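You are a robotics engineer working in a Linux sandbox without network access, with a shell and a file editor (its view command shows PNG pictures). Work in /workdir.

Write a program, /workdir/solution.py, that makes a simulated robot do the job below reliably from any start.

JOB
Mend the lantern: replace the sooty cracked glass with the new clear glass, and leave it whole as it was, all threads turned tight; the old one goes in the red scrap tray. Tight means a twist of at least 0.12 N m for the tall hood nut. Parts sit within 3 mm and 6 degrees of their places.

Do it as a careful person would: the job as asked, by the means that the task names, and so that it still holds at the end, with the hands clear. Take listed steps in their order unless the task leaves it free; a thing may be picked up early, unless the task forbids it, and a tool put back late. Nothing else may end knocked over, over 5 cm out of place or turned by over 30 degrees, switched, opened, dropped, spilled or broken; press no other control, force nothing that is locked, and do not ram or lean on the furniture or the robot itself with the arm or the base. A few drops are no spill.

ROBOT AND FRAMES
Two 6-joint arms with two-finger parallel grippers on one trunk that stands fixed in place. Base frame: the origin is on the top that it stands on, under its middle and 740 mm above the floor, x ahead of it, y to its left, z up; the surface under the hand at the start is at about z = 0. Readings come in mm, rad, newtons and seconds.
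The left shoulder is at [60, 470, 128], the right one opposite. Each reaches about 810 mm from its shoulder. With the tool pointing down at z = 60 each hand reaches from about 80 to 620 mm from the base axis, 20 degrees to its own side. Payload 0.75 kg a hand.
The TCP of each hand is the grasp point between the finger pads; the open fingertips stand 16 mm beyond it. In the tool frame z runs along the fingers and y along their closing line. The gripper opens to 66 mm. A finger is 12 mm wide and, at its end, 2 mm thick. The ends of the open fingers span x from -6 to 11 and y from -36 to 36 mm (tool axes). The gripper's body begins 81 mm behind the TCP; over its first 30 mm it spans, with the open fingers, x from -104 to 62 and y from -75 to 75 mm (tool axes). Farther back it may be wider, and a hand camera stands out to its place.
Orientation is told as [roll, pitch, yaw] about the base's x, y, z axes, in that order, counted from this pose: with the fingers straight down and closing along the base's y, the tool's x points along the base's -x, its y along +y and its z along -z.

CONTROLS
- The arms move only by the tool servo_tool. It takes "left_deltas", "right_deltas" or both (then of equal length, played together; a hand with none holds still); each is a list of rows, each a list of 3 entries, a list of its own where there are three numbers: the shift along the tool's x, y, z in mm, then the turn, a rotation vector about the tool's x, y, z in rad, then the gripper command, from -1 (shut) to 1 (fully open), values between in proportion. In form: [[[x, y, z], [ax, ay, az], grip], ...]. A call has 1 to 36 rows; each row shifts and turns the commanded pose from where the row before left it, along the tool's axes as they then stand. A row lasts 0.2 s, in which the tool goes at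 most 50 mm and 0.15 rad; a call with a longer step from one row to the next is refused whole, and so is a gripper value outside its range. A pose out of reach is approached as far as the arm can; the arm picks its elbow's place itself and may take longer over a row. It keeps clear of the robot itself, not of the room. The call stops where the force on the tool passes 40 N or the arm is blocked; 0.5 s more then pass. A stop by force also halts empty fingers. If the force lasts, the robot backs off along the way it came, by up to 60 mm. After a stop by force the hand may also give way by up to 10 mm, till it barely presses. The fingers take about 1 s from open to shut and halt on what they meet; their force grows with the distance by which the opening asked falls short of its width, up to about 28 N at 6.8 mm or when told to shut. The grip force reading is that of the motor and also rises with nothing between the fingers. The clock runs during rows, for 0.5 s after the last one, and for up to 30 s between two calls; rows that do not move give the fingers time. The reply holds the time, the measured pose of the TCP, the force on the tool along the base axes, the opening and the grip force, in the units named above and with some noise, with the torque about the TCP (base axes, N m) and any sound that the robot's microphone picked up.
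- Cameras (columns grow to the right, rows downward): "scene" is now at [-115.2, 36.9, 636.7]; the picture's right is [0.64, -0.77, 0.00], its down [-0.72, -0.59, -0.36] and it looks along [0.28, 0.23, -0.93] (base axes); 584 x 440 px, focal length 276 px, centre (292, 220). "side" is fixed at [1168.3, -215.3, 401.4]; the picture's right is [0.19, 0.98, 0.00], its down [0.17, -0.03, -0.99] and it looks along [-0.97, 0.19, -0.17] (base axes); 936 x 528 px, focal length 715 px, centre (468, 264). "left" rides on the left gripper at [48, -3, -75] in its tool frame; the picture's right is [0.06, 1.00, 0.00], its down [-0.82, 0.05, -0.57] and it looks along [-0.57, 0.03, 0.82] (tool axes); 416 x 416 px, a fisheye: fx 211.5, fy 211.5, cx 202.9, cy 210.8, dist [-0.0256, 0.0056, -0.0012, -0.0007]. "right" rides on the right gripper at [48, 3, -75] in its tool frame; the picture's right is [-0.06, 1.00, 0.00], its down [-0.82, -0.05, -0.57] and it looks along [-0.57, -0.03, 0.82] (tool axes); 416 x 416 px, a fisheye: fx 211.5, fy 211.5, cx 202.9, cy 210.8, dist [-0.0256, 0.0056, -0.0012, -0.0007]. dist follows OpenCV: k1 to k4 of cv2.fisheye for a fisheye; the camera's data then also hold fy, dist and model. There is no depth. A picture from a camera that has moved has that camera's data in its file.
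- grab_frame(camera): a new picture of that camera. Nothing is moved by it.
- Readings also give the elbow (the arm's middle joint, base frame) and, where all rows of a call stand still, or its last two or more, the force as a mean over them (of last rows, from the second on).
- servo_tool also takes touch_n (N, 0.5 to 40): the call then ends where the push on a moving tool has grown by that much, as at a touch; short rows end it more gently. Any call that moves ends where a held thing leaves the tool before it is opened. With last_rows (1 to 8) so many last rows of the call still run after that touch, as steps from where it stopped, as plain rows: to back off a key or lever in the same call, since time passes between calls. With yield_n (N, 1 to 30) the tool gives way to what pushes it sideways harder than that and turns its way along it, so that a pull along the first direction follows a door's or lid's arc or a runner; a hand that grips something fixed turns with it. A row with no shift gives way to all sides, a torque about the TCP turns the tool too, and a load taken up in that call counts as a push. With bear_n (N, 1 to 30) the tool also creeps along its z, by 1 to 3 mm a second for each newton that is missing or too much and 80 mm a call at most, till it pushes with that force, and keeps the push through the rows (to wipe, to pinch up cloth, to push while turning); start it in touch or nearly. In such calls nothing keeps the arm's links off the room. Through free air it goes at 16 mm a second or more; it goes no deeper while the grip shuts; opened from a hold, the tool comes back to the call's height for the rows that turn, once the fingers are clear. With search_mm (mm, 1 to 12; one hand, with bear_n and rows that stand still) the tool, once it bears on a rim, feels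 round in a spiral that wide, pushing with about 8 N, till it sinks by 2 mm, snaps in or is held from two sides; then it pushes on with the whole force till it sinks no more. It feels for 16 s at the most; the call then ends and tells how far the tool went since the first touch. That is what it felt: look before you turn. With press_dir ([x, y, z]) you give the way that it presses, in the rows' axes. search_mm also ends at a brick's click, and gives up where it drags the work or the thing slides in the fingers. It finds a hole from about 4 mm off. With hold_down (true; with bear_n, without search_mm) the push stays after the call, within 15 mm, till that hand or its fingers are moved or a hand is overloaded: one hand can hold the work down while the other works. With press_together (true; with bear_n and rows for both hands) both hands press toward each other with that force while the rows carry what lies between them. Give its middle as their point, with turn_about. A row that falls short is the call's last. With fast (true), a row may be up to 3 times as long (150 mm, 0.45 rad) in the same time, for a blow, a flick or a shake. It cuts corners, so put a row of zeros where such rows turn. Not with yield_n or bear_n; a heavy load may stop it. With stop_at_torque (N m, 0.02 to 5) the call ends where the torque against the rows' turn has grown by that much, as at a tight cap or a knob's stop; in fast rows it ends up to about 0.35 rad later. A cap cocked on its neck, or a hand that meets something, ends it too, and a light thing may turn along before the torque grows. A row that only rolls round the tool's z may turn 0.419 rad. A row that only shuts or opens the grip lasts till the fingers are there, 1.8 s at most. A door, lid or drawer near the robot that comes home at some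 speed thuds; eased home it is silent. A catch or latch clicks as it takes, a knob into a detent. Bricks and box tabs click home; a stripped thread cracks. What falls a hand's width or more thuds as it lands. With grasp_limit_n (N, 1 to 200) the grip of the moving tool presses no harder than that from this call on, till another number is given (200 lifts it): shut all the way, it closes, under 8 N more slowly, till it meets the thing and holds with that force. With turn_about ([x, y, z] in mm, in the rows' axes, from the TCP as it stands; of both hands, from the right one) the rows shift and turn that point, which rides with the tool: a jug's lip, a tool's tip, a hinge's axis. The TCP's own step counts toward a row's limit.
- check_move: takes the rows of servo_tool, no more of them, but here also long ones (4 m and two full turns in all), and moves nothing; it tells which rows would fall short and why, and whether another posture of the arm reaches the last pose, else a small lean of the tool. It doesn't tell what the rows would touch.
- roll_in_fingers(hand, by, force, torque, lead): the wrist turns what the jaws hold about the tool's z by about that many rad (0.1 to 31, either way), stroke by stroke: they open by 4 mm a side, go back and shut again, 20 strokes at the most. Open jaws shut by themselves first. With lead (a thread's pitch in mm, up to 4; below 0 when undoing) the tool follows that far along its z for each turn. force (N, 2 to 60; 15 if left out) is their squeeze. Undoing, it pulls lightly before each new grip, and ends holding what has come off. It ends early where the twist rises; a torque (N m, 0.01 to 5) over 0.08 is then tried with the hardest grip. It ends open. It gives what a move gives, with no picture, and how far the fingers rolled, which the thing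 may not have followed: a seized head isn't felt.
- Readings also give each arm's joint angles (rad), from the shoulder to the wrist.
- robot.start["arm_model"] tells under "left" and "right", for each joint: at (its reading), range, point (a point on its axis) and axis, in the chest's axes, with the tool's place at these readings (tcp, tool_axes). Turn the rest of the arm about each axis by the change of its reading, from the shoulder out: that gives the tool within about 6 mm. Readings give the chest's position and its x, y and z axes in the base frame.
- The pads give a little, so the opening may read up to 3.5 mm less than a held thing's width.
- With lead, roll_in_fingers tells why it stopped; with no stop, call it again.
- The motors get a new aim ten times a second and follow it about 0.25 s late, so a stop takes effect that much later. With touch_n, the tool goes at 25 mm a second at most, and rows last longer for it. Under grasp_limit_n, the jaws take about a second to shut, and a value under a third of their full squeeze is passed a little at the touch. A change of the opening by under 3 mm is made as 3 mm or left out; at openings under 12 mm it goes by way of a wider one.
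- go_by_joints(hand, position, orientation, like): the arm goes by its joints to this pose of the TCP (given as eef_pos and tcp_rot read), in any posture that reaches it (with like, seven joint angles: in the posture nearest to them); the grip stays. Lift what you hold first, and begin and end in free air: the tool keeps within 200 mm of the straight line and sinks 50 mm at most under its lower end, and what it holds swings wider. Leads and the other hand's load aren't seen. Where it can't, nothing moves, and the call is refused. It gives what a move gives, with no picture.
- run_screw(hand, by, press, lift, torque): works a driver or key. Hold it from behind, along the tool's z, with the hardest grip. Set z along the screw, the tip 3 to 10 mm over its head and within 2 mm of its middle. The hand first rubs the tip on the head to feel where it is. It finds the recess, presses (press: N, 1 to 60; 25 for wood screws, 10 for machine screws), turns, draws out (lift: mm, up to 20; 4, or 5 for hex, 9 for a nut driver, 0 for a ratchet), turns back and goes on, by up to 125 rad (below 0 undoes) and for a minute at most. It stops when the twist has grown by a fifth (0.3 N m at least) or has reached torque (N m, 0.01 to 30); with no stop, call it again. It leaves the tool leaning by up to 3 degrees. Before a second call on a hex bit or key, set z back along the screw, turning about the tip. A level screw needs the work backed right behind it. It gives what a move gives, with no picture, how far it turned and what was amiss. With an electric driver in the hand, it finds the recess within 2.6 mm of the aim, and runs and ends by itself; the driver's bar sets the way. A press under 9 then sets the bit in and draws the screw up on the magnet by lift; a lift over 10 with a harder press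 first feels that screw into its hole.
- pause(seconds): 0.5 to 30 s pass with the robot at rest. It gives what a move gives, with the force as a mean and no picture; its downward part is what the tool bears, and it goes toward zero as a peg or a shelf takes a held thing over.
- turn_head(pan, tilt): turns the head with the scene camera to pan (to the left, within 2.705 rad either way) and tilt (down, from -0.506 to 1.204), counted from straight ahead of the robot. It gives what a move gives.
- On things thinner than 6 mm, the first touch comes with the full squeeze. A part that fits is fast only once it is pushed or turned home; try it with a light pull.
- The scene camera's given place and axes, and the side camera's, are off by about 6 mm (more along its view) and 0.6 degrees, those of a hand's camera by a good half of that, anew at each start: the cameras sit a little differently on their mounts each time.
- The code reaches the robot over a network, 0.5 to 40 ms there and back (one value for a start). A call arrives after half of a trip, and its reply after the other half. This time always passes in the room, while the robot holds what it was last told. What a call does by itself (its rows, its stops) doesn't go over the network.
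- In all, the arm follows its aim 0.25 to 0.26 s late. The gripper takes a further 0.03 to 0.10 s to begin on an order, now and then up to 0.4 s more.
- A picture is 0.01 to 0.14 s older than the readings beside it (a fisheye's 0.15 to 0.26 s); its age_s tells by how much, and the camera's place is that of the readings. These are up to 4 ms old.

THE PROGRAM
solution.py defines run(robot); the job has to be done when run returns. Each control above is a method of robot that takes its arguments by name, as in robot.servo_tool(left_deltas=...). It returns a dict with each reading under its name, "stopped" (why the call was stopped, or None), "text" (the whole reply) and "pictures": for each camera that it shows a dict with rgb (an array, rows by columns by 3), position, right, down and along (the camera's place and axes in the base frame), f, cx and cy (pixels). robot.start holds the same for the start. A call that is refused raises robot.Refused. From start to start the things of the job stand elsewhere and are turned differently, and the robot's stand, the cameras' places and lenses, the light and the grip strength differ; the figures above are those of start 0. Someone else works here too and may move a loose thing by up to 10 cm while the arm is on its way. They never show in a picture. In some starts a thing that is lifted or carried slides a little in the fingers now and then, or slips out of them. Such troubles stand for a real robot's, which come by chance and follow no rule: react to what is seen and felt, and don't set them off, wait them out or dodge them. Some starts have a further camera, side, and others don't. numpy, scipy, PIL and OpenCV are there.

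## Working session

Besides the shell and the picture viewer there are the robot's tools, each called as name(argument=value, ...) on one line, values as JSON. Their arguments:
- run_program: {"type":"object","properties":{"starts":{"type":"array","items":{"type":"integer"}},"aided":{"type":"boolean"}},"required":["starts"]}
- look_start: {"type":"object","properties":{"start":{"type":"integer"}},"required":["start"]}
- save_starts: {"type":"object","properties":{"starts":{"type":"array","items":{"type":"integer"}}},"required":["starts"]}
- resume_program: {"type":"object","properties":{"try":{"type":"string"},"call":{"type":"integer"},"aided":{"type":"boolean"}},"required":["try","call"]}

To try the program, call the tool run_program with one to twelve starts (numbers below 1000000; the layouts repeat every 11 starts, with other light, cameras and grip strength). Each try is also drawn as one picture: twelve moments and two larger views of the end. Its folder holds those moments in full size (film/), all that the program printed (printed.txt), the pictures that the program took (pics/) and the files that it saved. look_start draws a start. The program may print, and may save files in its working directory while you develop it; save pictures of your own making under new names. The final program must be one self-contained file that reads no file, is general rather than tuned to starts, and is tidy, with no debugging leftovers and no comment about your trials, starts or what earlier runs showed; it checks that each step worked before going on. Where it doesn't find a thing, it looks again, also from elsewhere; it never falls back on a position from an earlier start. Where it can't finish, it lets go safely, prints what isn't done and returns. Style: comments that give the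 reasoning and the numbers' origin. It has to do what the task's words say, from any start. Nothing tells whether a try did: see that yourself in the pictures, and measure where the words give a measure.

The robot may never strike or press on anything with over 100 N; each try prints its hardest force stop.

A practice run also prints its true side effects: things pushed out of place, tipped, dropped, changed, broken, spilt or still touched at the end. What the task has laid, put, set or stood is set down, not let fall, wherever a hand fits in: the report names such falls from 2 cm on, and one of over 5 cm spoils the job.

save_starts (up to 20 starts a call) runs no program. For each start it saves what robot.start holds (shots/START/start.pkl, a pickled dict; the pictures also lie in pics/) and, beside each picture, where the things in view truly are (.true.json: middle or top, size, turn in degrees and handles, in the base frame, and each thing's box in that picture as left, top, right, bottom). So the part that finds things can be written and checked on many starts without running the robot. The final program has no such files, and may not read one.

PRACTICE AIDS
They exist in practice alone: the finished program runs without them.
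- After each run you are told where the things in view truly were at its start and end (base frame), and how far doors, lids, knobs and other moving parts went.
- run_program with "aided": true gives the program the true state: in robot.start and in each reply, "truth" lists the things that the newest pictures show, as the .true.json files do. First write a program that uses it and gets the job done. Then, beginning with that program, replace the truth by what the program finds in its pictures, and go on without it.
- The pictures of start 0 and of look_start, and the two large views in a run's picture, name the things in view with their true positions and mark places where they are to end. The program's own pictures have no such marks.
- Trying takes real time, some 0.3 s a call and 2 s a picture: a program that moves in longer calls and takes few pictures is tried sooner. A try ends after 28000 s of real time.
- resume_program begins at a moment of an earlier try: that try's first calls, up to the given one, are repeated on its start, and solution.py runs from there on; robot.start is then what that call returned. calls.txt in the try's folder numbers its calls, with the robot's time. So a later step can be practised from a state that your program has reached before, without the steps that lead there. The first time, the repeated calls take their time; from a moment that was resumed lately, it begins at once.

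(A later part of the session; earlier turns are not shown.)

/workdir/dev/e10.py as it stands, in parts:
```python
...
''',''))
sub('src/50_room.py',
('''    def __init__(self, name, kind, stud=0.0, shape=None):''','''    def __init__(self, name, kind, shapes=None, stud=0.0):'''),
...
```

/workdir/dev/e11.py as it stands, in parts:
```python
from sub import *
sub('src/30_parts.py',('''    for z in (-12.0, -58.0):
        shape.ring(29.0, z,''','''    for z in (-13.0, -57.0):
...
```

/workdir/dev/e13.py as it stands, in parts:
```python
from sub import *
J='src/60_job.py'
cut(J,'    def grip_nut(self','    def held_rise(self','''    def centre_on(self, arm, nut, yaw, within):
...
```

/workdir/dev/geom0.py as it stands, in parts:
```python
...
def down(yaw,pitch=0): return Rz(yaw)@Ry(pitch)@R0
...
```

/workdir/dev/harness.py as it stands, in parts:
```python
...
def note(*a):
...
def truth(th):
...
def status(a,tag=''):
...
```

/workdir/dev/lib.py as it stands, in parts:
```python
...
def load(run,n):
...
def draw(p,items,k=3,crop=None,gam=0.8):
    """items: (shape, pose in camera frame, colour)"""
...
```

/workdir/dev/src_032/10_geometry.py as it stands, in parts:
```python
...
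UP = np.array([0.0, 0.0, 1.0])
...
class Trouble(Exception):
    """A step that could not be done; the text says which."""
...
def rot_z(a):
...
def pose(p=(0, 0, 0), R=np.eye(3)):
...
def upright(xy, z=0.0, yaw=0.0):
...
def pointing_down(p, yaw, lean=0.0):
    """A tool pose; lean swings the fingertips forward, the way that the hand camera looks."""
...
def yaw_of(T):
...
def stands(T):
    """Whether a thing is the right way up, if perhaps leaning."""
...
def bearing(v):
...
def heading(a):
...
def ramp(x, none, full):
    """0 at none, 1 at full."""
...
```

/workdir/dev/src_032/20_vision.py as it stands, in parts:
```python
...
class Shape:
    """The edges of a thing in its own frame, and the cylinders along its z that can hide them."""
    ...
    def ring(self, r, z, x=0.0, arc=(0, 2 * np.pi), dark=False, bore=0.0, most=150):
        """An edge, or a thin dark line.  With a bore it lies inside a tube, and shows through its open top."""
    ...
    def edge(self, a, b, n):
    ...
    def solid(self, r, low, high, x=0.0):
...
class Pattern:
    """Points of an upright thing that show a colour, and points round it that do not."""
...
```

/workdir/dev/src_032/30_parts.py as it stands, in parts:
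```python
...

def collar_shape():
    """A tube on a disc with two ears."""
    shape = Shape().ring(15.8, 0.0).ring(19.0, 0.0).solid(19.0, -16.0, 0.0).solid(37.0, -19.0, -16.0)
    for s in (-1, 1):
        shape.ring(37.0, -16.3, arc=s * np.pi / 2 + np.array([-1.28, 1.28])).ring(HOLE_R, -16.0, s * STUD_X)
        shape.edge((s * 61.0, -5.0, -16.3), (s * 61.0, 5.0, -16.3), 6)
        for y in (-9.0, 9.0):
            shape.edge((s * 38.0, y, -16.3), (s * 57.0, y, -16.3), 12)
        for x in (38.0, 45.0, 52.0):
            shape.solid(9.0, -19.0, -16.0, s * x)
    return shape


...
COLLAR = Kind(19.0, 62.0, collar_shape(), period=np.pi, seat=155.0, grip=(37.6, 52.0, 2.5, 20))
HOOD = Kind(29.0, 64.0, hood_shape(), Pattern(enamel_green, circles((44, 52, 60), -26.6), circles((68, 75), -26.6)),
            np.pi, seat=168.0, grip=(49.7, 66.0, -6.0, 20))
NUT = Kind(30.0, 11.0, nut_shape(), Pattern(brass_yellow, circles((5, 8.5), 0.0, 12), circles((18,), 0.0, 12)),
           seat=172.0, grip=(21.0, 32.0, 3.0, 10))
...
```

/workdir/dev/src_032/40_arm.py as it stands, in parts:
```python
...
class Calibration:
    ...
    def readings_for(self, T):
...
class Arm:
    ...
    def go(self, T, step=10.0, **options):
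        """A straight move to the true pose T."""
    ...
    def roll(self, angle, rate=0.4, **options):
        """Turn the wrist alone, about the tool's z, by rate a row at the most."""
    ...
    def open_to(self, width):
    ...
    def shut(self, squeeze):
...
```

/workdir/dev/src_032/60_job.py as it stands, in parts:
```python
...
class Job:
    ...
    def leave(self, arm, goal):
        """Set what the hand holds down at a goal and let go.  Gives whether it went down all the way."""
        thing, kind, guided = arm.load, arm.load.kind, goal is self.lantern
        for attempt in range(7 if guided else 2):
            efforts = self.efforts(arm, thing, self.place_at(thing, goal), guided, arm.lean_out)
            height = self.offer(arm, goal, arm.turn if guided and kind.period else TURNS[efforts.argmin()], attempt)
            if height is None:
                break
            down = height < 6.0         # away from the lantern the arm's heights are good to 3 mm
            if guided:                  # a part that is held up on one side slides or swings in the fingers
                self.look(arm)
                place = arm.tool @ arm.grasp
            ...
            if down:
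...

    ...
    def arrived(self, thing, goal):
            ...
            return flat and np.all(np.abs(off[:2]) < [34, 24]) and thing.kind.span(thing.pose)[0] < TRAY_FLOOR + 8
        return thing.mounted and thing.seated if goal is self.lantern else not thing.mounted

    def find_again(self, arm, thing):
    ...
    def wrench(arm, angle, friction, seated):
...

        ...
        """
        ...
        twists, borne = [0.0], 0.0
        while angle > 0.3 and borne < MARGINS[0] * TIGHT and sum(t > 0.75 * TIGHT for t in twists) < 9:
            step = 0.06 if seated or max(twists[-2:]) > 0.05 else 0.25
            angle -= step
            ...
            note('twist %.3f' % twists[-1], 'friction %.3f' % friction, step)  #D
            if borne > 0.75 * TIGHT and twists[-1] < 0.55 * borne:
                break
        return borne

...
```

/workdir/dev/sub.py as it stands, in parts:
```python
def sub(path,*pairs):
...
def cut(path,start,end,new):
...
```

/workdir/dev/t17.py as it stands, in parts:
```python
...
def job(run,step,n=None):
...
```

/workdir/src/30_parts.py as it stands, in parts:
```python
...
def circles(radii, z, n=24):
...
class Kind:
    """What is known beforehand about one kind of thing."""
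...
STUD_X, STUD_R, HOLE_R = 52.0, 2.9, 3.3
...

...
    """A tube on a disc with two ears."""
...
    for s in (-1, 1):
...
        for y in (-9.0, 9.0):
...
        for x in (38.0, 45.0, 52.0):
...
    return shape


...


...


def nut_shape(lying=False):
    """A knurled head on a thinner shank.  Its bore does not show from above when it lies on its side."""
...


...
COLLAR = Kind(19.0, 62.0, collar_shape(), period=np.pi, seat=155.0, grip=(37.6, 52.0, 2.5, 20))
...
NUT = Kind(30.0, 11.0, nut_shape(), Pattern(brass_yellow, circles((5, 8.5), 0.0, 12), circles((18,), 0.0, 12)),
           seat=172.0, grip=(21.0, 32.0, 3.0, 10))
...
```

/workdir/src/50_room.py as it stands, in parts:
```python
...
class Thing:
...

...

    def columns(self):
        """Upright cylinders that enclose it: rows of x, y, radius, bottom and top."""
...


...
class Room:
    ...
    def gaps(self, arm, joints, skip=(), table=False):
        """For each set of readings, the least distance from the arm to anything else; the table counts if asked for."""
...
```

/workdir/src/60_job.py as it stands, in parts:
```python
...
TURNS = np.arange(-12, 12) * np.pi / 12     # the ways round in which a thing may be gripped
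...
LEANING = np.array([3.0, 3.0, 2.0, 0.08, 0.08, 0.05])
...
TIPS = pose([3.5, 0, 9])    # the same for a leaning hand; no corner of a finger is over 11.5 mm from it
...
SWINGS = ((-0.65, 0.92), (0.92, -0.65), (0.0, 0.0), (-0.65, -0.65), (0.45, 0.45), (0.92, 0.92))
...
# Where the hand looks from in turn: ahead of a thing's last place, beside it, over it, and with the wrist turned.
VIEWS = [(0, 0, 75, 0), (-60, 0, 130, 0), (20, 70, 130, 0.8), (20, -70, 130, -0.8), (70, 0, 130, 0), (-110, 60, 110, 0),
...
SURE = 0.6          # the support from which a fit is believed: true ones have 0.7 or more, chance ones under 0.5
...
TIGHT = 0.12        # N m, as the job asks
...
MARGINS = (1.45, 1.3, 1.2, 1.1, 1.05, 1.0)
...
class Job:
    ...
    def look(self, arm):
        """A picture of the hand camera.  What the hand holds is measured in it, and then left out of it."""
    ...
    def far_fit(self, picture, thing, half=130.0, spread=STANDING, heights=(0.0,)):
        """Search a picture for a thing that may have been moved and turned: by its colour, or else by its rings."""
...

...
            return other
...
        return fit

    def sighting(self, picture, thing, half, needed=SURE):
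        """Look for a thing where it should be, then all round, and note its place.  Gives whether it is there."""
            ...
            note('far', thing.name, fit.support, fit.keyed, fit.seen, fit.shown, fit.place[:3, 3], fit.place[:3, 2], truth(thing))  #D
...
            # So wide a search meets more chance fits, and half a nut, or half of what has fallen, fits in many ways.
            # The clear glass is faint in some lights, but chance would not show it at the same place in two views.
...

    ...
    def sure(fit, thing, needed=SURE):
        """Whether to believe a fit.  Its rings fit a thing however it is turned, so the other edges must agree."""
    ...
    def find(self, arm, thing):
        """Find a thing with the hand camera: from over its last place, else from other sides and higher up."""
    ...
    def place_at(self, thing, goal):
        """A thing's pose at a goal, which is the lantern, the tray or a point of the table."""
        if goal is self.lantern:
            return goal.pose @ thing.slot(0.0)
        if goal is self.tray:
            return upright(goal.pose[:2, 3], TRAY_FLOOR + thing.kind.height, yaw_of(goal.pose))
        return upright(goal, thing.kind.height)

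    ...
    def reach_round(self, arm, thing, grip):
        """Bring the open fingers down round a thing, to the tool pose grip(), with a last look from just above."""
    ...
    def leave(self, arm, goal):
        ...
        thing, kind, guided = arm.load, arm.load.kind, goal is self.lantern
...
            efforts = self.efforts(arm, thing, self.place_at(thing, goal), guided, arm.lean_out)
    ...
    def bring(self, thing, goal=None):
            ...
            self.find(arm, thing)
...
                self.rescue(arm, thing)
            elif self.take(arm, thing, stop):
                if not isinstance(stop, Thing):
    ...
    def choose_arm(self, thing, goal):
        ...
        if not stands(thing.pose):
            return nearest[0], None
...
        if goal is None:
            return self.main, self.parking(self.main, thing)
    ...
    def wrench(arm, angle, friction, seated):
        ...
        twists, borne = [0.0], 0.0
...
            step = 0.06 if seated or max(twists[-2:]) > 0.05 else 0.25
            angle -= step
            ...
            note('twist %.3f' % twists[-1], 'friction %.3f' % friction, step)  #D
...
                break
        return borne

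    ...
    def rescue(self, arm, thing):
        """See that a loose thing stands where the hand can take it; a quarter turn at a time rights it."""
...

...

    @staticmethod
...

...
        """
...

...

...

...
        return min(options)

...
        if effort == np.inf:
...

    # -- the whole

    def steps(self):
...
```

```bash
cd /workdir/dev && cat > e14.py <<'EOF'
from sub import *
J='src/60_job.py';P='src/30_parts.py';R='src/50_room.py'
cut(P,'def collar_shape():','def nut_shape(','''def collar_shape(overturned=False):
    """A tube on a disc with two ears."""
    shape, z = Shape().ring(15.8, 0.0), 0.0 if overturned else -16.0        # z: the disc's upper face
    if not overturned:
        shape.ring(19.0, 0.0).solid(19.0, z, 0.0)
    shape.solid(37.0, z - 3, z)
    for s in (-1, 1):
        shape.ring(37.0, z - 0.3, arc=s * np.pi / 2 + np.array([-1.28, 1.28])).ring(HOLE_R, z, s * STUD_X)
        shape.edge((s * 61.0, -5.0, z - 0.3), (s * 61.0, 5.0, z - 0.3), 6)
        for y in (-9.0, 9.0):
            shape.edge((s * 38.0, y, z - 0.3), (s * 57.0, y, z - 0.3), 12)
        for x in (38.0, 45.0, 52.0):
            shape.solid(9.0, z - 3, z, s * x)
    return shape


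def hood_shape(overturned=False):
    """A flat brim with two holes, and a hollow dome."""
    z = 0.0 if overturned else -26.6                                        # the brim's upper face
    shape = Shape().ring(64.0, z).solid(64.0, z - 2.4, z).ring(HOLE_R, z, -STUD_X).ring(HOLE_R, z, STUD_X)
    return shape.ring(21.5, 0.0) if overturned else shape.solid(25.0, z, -7.0).solid(16.0, -7.0, -2.0)


''')
sub(P,('''HOOD = Kind(29.0, 64.0, hood_shape(), Pattern(enamel_green, circles((44, 52, 60), -26.6), circles((68, 75), -26.6)),
            np.pi, seat=168.0, grip=(49.7, 66.0, -6.0, 20))
''','''HOOD = Kind(29.0, 64.0, hood_shape(), brim_pattern(-26.6), np.pi, seat=168.0, grip=(49.7, 66.0, -6.0, 20))
# These two may land upside down when they slip.  Then they look so unlike themselves that they count as other kinds.
COLLAR_OVER = Kind(19.0, 62.0, collar_shape(overturned=True), period=np.pi, grip=(3.0, 30.0, 0.0, 20))
HOOD_OVER = Kind(29.0, 64.0, hood_shape(overturned=True), brim_pattern(0.0), np.pi, grip=(2.4, 30.0, 0.0, 20))
OVERTURNED = (COLLAR_OVER, HOOD_OVER)
OTHER_WAY_UP = {COLLAR: COLLAR_OVER, COLLAR_OVER: COLLAR, HOOD: HOOD_OVER, HOOD_OVER: HOOD}
'''),
('''def nut_shape(''','''def brim_pattern(z):
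    return Pattern(enamel_green, circles((44, 52, 60), z), circles((68, 75), z))


def nut_shape('''))
sub(R,('''    def columns(self):''','''    def overturn(self):
        """From now on it counts as lying the other way up."""
        self.kind = OTHER_WAY_UP[self.kind]
        self.shape = self.kind.shape

    def columns(self):'''))
sub(J,
("""            # So wide a search meets more""","""            if thing.kind in OTHER_WAY_UP and fit.support < 0.85:
                fit = self.either_way_up(picture, thing, half, fit)
            # So wide a search meets more"""),
('''    def sighting(self, picture, thing, half, needed=SURE):''','''    def either_way_up(self, picture, part, half, fit):
        """The given fit of a loose hood or collar, or a clearly better one with the part the other way up."""
        part.overturn()
        other = self.far_fit(picture, part, half, LEANING)
        note('  over', part.kind in OVERTURNED, other.support, other.keyed, other.seen, other.shown, other.place[:3, 3])  #D
        if self.sure(other, part, max(fit.support + 0.1, 0.7)) and other.shown > 0.6:
            return other
        part.overturn()
        return fit

    def sighting(self, picture, thing, half, needed=SURE):'''),
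("""            if stop is None or not stands(thing.pose):
                self.rescue(arm, thing)
""","""            if thing.kind in OVERTURNED:
                self.turn_over(arm, thing)
            elif stop is None or not stands(thing.pose):
                self.rescue(arm, thing)
"""),
("""            return nearest[0], None
""","""            return nearest[0], None
        if thing.kind in OVERTURNED:
            return min(self.arms, key=lambda arm: self.best_pinch(arm, thing)[0] + 4 * (not arm.calibrated)), None
"""),
("""        return thing.mounted and thing.seated if goal is self.lantern else not thing.mounted
""","""        if goal is self.lantern:
            return thing.mounted and thing.seated
        return not thing.mounted and thing.kind not in OVERTURNED
"""),
("""    # -- the whole
""",'''    # -- a hood or a collar that lies upside down

    @staticmethod
    def pinch_poses(part, way, hand):
        """The tool poses that turn a part over by its rim, taken from this side and with the wrist rolled this way.

        The hand leans so far that one finger gets under the rim.  In the pinch the part slants as the fingers do, so
        half a roll of the wrist turns it over.  Its far edge then meets the table, and the near one is let down.
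        """
        r = 37.0 if part.kind is COLLAR_OVER and abs(np.sin(way)) > 0.1 else part.kind.radius      # disc, or ear
        out = np.r_[heading(yaw_of(part.pose) + way), 0]
        slant = np.cos(PINCH_LEAN)

        def at(beyond, height, roll):       # the rim 12 mm deep between the fingers
            T = pointing_down(part.pose[:3, 3] + (r + beyond) * out + (height - part.rest) * UP, bearing(-out), PINCH_LEAN)
            return T @ pose(R=rot_z(roll * hand * np.pi / 2)) @ pose([-TIPS[0, 3], 0, -4.0])

        high = r * slant + part.kind.radius + 14
        return [at(24, part.rest + 6, 1), at(6, part.rest + 6, 1), at(6, high, 1), at(6, high, 0), at(6, high, -1),
                at(6, 2 * r * slant + 4, -1), at(6 + 0.35 * r, 18, -1), at(30 + 0.35 * r, 18, -1),
                at(30 + 0.35 * r, 70, -1)]

    def best_pinch(self, arm, part):
        """The least effort to turn a part over, and the side and the roll for it."""
        options = [(np.inf, 0.0, 1)]
        for way, hand in itertools.product(TURNS, (-1, 1)):
            joints = np.array([arm.cal.readings_for(T) for T in self.pinch_poses(part, way, hand)])
            beside_ear = part.kind is COLLAR_OVER and 0.1 < abs(np.sin(way)) < 0.6
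            if all(map(arm.links.allows, joints)) and np.ptp(joints[:, 5]) < 4.5 and not beside_ear:
                gap = self.room.gaps(arm, joints, [part, self.other(arm)]).min()
                options.append((np.abs(joints[:, 3]).max() + 6 * ramp(gap, 40, 5) if gap > 5 else np.inf, way, hand))
        return min(options)

    def turn_over(self, arm, part):
        """Put a part that has just been seen upside down the right way up."""
        effort, way, hand = self.best_pinch(arm, part)
        note('pinch', part.name, effort, way, hand, truth(part))  #D
        if effort == np.inf:
            raise Trouble("the %s lies upside down, with no room to turn it over" % part.name)
        arm.open_to(part.kind.opening)
        if not self.reach_round(arm, part, lambda: self.pinch_poses(part, way, hand)[0]):
            return
        _, pinch, high, _, _, down, *away = self.pinch_poses(part, way, hand)
        arm.go(pinch, 4.0)
        arm.look(); status(arm, 'forked ' + truth(part))  #D
        arm.shut(part.kind.squeeze)
        arm.look(); status(arm, 'pinched ' + truth(part))  #D
        arm.go(high, 6.0)
        arm.look(); status(arm, 'high ' + truth(part))  #D
        arm.roll(-hand * np.pi, 0.15)
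        arm.go(down, 6.0)
        arm.look(); status(arm, 'down ' + truth(part))  #D
        arm.open_to(16)
        for T in away:
            arm.go(T, 5.0)
            arm.look(); status(arm, 'away ' + truth(part))  #D
        part.overturn()
        part.doubt = 30.0       # the next look tells where it lies, and which way up
        self.find(arm, part)

    # -- the whole
'''),
("""# Where the hand looks from in turn""","""PINCH_LEAN = 0.87   # with the fingers one over the other, this keeps the gripper's body 10 mm over the table
# Where the hand looks from in turn"""),
("""        while angle > 0.3 and borne < MARGINS[0] * TIGHT and sum(t > 0.75 * TIGHT for t in twists) < 9:
""","""        while angle > 0.3 and borne < MARGINS[0] * TIGHT:
"""),
("""            if borne > 0.75 * TIGHT and twists[-1] < 0.55 * borne:
                break
""","""            levelled = sum(t > 0.75 * TIGHT for t in twists) >= 9 or sum(t > 1.25 * TIGHT for t in twists) >= 4
            if levelled or borne > 0.75 * TIGHT and twists[-1] < 0.55 * borne:
                break
"""),
("for attempt in range(7 if guided else 2):","for attempt in range(5 if guided else 2):"),
)
EOF
python3 e14.py && cat > x3.py <<'EOF'
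from t17 import *
import sys,time
ims=[]
for a in sys.argv[1:]:
    run,step,n,who=a.split(':');n=int(n)
    j=job(run,int(step),n);th=getattr(j,who);th.mounted=False;th.rest=th.kind.height;fs=[]
    for k in range(2):
        p=load(run,n);t0=time.time()
        f=j.far_fit(p,th,140.,LEANING);fs.append((f,th.shape))
        print(a,'over' if th.kind in OVERTURNED else 'up  ','%.2f keyed %.2f seen %d shown %.2f'%(f.support,f.keyed,f.seen,f.shown),f.place[:3,3],f.place[:3,2],'%.1fs'%(time.time()-t0))
        th.overturn()
    ims.append(draw(load(run,n),[(s,f.pose,c) for (f,s),c in zip(fs,((255,0,0),(255,255,0)))],k=1.6,crop=[20,20,390,350],gam=0.9))
while len(ims)%3: ims.append(0*ims[0])
Image.fromarray(np.vstack([np.hstack(ims[i:i+3]) for i in range(0,len(ims),3)])).save('m.png')
EOF
python3 x3.py 030_68:4:41:hood 030_68:4:42:hood 030_68:4:43:hood 030_68:4:44:hood 030_81:9:80:hood 030_81:9:100:hood 032_92:8:86:collar 032_92:8:87:collar
python3 - <<'EOF'
from t17 import *
j=job('030_68',5);h=j.hood;h.overturn();h.pose=upright((110,273.7),29.,0.3);h.rest=29.
for a in j.arms: print(a.side,j.best_pinch(a,h))
EOF
```

```text
030_68:4:41:hood up   0.40 keyed 0.37 seen 181 shown 1.00 [112.2 266.3  44.3] [ 0.14 -0.31  0.94] 1.0s
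030_68:4:41:hood over 0.75 keyed 0.67 seen 238 shown 0.97 [109.28 273.58  29.32] [-0.   -0.03  1.  ] 1.0s
030_68:4:42:hood up   0.46 keyed 0.30 seen 181 shown 1.00 [129.02 284.32  42.74] [0.23 0.16 0.96] 1.1s
030_68:4:42:hood over 0.75 keyed 0.77 seen 246 shown 1.00 [109.39 274.1   28.96] [-0.   -0.02  1.  ] 1.4s
030_68:4:43:hood up   0.54 keyed 0.37 seen 166 shown 0.92 [126.39 268.72  41.85] [0.2  0.07 0.98] 0.9s
030_68:4:43:hood over 0.68 keyed 0.63 seen 231 shown 0.94 [109.78 273.66  29.38] [ 0. -0.  1.] 0.7s
030_68:4:44:hood up   0.67 keyed 0.46 seen 135 shown 0.75 [110.62 272.98  45.14] [-0.01 -0.12  0.99] 0.6s
030_68:4:44:hood over 0.78 keyed 0.67 seen 187 shown 0.76 [108.79 273.95  28.1 ] [-0.02 -0.01  1.  ] 0.8s
030_81:9:80:hood up   0.95 keyed 0.70 seen 172 shown 0.95 [ 320.92 -480.65   27.79] [0.02 0.   1.  ] 1.1s
030_81:9:80:hood over 0.31 keyed 0.37 seen 236 shown 0.96 [ 306.27 -467.69   24.05] [0.05 0.33 0.94] 1.1s
030_81:9:100:hood up   0.97 keyed 0.97 seen 177 shown 0.98 [ 319.94 -479.29   27.81] [0.01 0.   1.  ] 1.1s
030_81:9:100:hood over 0.21 keyed 0.33 seen 242 shown 0.98 [ 302.37 -481.34   21.94] [-0.1  -0.05  0.99] 0.8s
032_92:8:86:collar up   0.72 keyed 0.62 seen 288 shown 1.00 [ 490.75 -371.51   16.27] [0.01 0.   1.  ] 2.8s
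032_92:8:86:collar over 0.72 keyed 0.64 seen 230 shown 1.00 [ 490.38 -371.6     0.2 ] [0.01 0.   1.  ] 2.3s
032_92:8:87:collar up   0.80 keyed 0.79 seen 268 shown 0.93 [ 490.68 -371.54   16.32] [0.01 0.   1.  ] 2.5s
032_92:8:87:collar over 0.35 keyed 0.34 seen 203 shown 0.88 [ 485.89 -371.38   23.44] [-0.35 -0.2   0.92] 2.1s
left (inf, 0.0, 1)
right (inf, np.float64(-2.356194490192345), 1)
```

```bash
cd /workdir && ls src dev | head -100 && wc -l src/*.py && diff -r dev/src_032 src | head -300
```

```text
dev:
all.py
b1.py
b2.py
b3.py
base0.py
base1.py
build.sh
cal1.pkl
cal1.py
cal2.pkl
cal2.py
cal3.pkl
cal3.py
cal4.pkl
cal4.py
drift.py
e1.py
e10.py
e11.py
e12.py
e13.py
e14.py
e2.py
e3.py
e4.py
e5.py
e6.py
e7.py
e8.py
e9.py
ed1.py
ed2.py
ed3.py
ed4.py
ed5.py
ed6.py
ed7.py
ed8.py
elib.py
g1.py
g2.py
g3.pkl
g3.py
g4.py
g5.py
g6.py
g7.py
g8.py
g9.py
geo.py
geom0.py
glass.pkl
harness.py
k1.py
k1a.txt
k1b.txt
lag.py
lib.py
m.png
m1.png
mont.py
mv.py
o1.txt
o2.txt
ov.py
ov0.png
ov1.png
ov2.py
ovs.png
r1.py
r2.py
r3.py
r4.py
r5.py
r6.py
r7.py
show.py
src_017
src_020
src_021
src_023
src_026
src_027
src_029
src_030
src_032
sub.py
sum.py
t1.py
t10.py
t11.py
t12.py
t13.py
t14.py
t15.py
t16.py
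t17.py
t18.py
t2.py
     7 src/00_head.py
   171 src/10_geometry.py
   348 src/20_vision.py
   146 src/30_parts.py
    17 src/35_fingers.py
   317 src/40_arm.py
   200 src/50_room.py
  1159 src/60_job.py
  2365 total
diff -r dev/src_032/30_parts.py src/30_parts.py
88c88
< def collar_shape():
---
> def collar_shape(overturned=False):
90c90,93
<     shape = Shape().ring(15.8, 0.0).ring(19.0, 0.0).solid(19.0, -16.0, 0.0).solid(37.0, -19.0, -16.0)
---
>     shape, z = Shape().ring(15.8, 0.0), 0.0 if overturned else -16.0        # z: the disc's upper face
>     if not overturned:
>         shape.ring(19.0, 0.0).solid(19.0, z, 0.0)
>     shape.solid(37.0, z - 3, z)
92,93c95,96
<         shape.ring(37.0, -16.3, arc=s * np.pi / 2 + np.array([-1.28, 1.28])).ring(HOLE_R, -16.0, s * STUD_X)
<         shape.edge((s * 61.0, -5.0, -16.3), (s * 61.0, 5.0, -16.3), 6)
---
>         shape.ring(37.0, z - 0.3, arc=s * np.pi / 2 + np.array([-1.28, 1.28])).ring(HOLE_R, z, s * STUD_X)
>         shape.edge((s * 61.0, -5.0, z - 0.3), (s * 61.0, 5.0, z - 0.3), 6)
95c98
<             shape.edge((s * 38.0, y, -16.3), (s * 57.0, y, -16.3), 12)
---
>             shape.edge((s * 38.0, y, z - 0.3), (s * 57.0, y, z - 0.3), 12)
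97c100
<             shape.solid(9.0, -19.0, -16.0, s * x)
---
>             shape.solid(9.0, z - 3, z, s * x)
101,104c104,112
< def hood_shape():
<     """A flat brim with two holes, and a dome."""
<     shape = Shape().ring(64.0, -26.6).solid(64.0, -29.0, -26.6).solid(25.0, -26.6, -7.0).solid(16.0, -7.0, -2.0)
<     return shape.ring(HOLE_R, -26.6, -STUD_X).ring(HOLE_R, -26.6, STUD_X)
---
> def hood_shape(overturned=False):
>     """A flat brim with two holes, and a hollow dome."""
>     z = 0.0 if overturned else -26.6                                        # the brim's upper face
>     shape = Shape().ring(64.0, z).solid(64.0, z - 2.4, z).ring(HOLE_R, z, -STUD_X).ring(HOLE_R, z, STUD_X)
>     return shape.ring(21.5, 0.0) if overturned else shape.solid(25.0, z, -7.0).solid(16.0, -7.0, -2.0)
> 
> 
> def brim_pattern(z):
>     return Pattern(enamel_green, circles((44, 52, 60), z), circles((68, 75), z))
121,122c129,134
< HOOD = Kind(29.0, 64.0, hood_shape(), Pattern(enamel_green, circles((44, 52, 60), -26.6), circles((68, 75), -26.6)),
<             np.pi, seat=168.0, grip=(49.7, 66.0, -6.0, 20))
---
> HOOD = Kind(29.0, 64.0, hood_shape(), brim_pattern(-26.6), np.pi, seat=168.0, grip=(49.7, 66.0, -6.0, 20))
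> # These two may land upside down when they slip.  Then they look so unlike themselves that they count as other kinds.
> COLLAR_OVER = Kind(19.0, 62.0, collar_shape(overturned=True), period=np.pi, grip=(3.0, 30.0, 0.0, 20))
> HOOD_OVER = Kind(29.0, 64.0, hood_shape(overturned=True), brim_pattern(0.0), np.pi, grip=(2.4, 30.0, 0.0, 20))
> OVERTURNED = (COLLAR_OVER, HOOD_OVER)
> OTHER_WAY_UP = {COLLAR: COLLAR_OVER, COLLAR_OVER: COLLAR, HOOD: HOOD_OVER, HOOD_OVER: HOOD}
diff -r dev/src_032/50_room.py src/50_room.py
22a23,27
>     def overturn(self):
>         """From now on it counts as lying the other way up."""
>         self.kind = OTHER_WAY_UP[self.kind]
>         self.shape = self.kind.shape
> 
diff -r dev/src_032/60_job.py src/60_job.py
22a23
> PINCH_LEAN = 0.87   # with the fingers one over the other, this keeps the gripper's body 10 mm over the table
237a239,248
>     def either_way_up(self, picture, part, half, fit):
>         """The given fit of a loose hood or collar, or a clearly better one with the part the other way up."""
>         part.overturn()
>         other = self.far_fit(picture, part, half, LEANING)
>         note('  over', part.kind in OVERTURNED, other.support, other.keyed, other.seen, other.shown, other.place[:3, 3])  #D
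>         if self.sure(other, part, max(fit.support + 0.1, 0.7)) and other.shown > 0.6:
>             return other
>         part.overturn()
>         return fit
> 
250a262,263
>             if thing.kind in OTHER_WAY_UP and fit.support < 0.85:
>                 fit = self.either_way_up(picture, thing, half, fit)
603c616
<         for attempt in range(7 if guided else 2):
---
>         for attempt in range(5 if guided else 2):
662c675,677
<             if stop is None or not stands(thing.pose):
---
>             if thing.kind in OVERTURNED:
>                 self.turn_over(arm, thing)
>             elif stop is None or not stands(thing.pose):
684a700,701
>         if thing.kind in OVERTURNED:
>             return min(self.arms, key=lambda arm: self.best_pinch(arm, thing)[0] + 4 * (not arm.calibrated)), None
704c721,723
<         return thing.mounted and thing.seated if goal is self.lantern else not thing.mounted
---
>         if goal is self.lantern:
>             return thing.mounted and thing.seated
>         return not thing.mounted and thing.kind not in OVERTURNED
897c916
<         while angle > 0.3 and borne < MARGINS[0] * TIGHT and sum(t > 0.75 * TIGHT for t in twists) < 9:
---
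>         while angle > 0.3 and borne < MARGINS[0] * TIGHT:
905c924,925
<             if borne > 0.75 * TIGHT and twists[-1] < 0.55 * borne:
---
>             levelled = sum(t > 0.75 * TIGHT for t in twists) >= 9 or sum(t > 1.25 * TIGHT for t in twists) >= 4
>             if levelled or borne > 0.75 * TIGHT and twists[-1] < 0.55 * borne:
1023a1044,1103
> 
>     # -- a hood or a collar that lies upside down
> 
>     @staticmethod
>     def pinch_poses(part, way, hand):
>         """The tool poses that turn a part over by its rim, taken from this side and with the wrist rolled this way.
> 
>         The hand leans so far that one finger gets under the rim.  In the pinch the part slants as the fingers do, so
>         half a roll of the wrist turns it over.  Its far edge then meets the table, and the near one is let down.
>         """
>         r = 37.0 if part.kind is COLLAR_OVER and abs(np.sin(way)) > 0.1 else part.kind.radius      # disc, or ear
>         out = np.r_[heading(yaw_of(part.pose) + way), 0]
>         slant = np.cos(PINCH_LEAN)
> 
>         def at(beyond, height, roll):       # the rim 12 mm deep between the fingers
>             T = pointing_down(part.pose[:3, 3] + (r + beyond) * out + (height - part.rest) * UP, bearing(-out), PINCH_LEAN)
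>             return T @ pose(R=rot_z(roll * hand * np.pi / 2)) @ pose([-TIPS[0, 3], 0, -4.0])
> 
>         high = r * slant + part.kind.radius + 14
>         return [at(24, part.rest + 6, 1), at(6, part.rest + 6, 1), at(6, high, 1), at(6, high, 0), at(6, high, -1),
>                 at(6, 2 * r * slant + 4, -1), at(6 + 0.35 * r, 18, -1), at(30 + 0.35 * r, 18, -1),
>                 at(30 + 0.35 * r, 70, -1)]
> 
>     def best_pinch(self, arm, part):
>         """The least effort to turn a part over, and the side and the roll for it."""
>         options = [(np.inf, 0.0, 1)]
>         for way, hand in itertools.product(TURNS, (-1, 1)):
>             joints = np.array([arm.cal.readings_for(T) for T in self.pinch_poses(part, way, hand)])
>             beside_ear = part.kind is COLLAR_OVER and 0.1 < abs(np.sin(way)) < 0.6
>             if all(map(arm.links.allows, joints)) and np.ptp(joints[:, 5]) < 4.5 and not beside_ear:
>                 gap = self.room.gaps(arm, joints, [part, self.other(arm)]).min()
>                 options.append((np.abs(joints[:, 3]).max() + 6 * ramp(gap, 40, 5) if gap > 5 else np.inf, way, hand))
>         return min(options)
> 
>     def turn_over(self, arm, part):
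>         """Put a part that has just been seen upside down the right way up."""
>         effort, way, hand = self.best_pinch(arm, part)
>         note('pinch', part.name, effort, way, hand, truth(part))  #D
>         if effort == np.inf:
>             raise Trouble("the %s lies upside down, with no room to turn it over" % part.name)
>         arm.open_to(part.kind.opening)
>         if not self.reach_round(arm, part, lambda: self.pinch_poses(part, way, hand)[0]):
>             return
>         _, pinch, high, _, _, down, *away = self.pinch_poses(part, way, hand)
>         arm.go(pinch, 4.0)
>         arm.look(); status(arm, 'forked ' + truth(part))  #D
>         arm.shut(part.kind.squeeze)
>         arm.look(); status(arm, 'pinched ' + truth(part))  #D
>         arm.go(high, 6.0)
>         arm.look(); status(arm, 'high ' + truth(part))  #D
>         arm.roll(-hand * np.pi, 0.15)
>         arm.go(down, 6.0)
>         arm.look(); status(arm, 'down ' + truth(part))  #D
>         arm.open_to(16)
>         for T in away:
>             arm.go(T, 5.0)
>             arm.look(); status(arm, 'away ' + truth(part))  #D
>         part.overturn()
>         part.doubt = 30.0       # the next look tells where it lies, and which way up
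>         self.find(arm, part)
```

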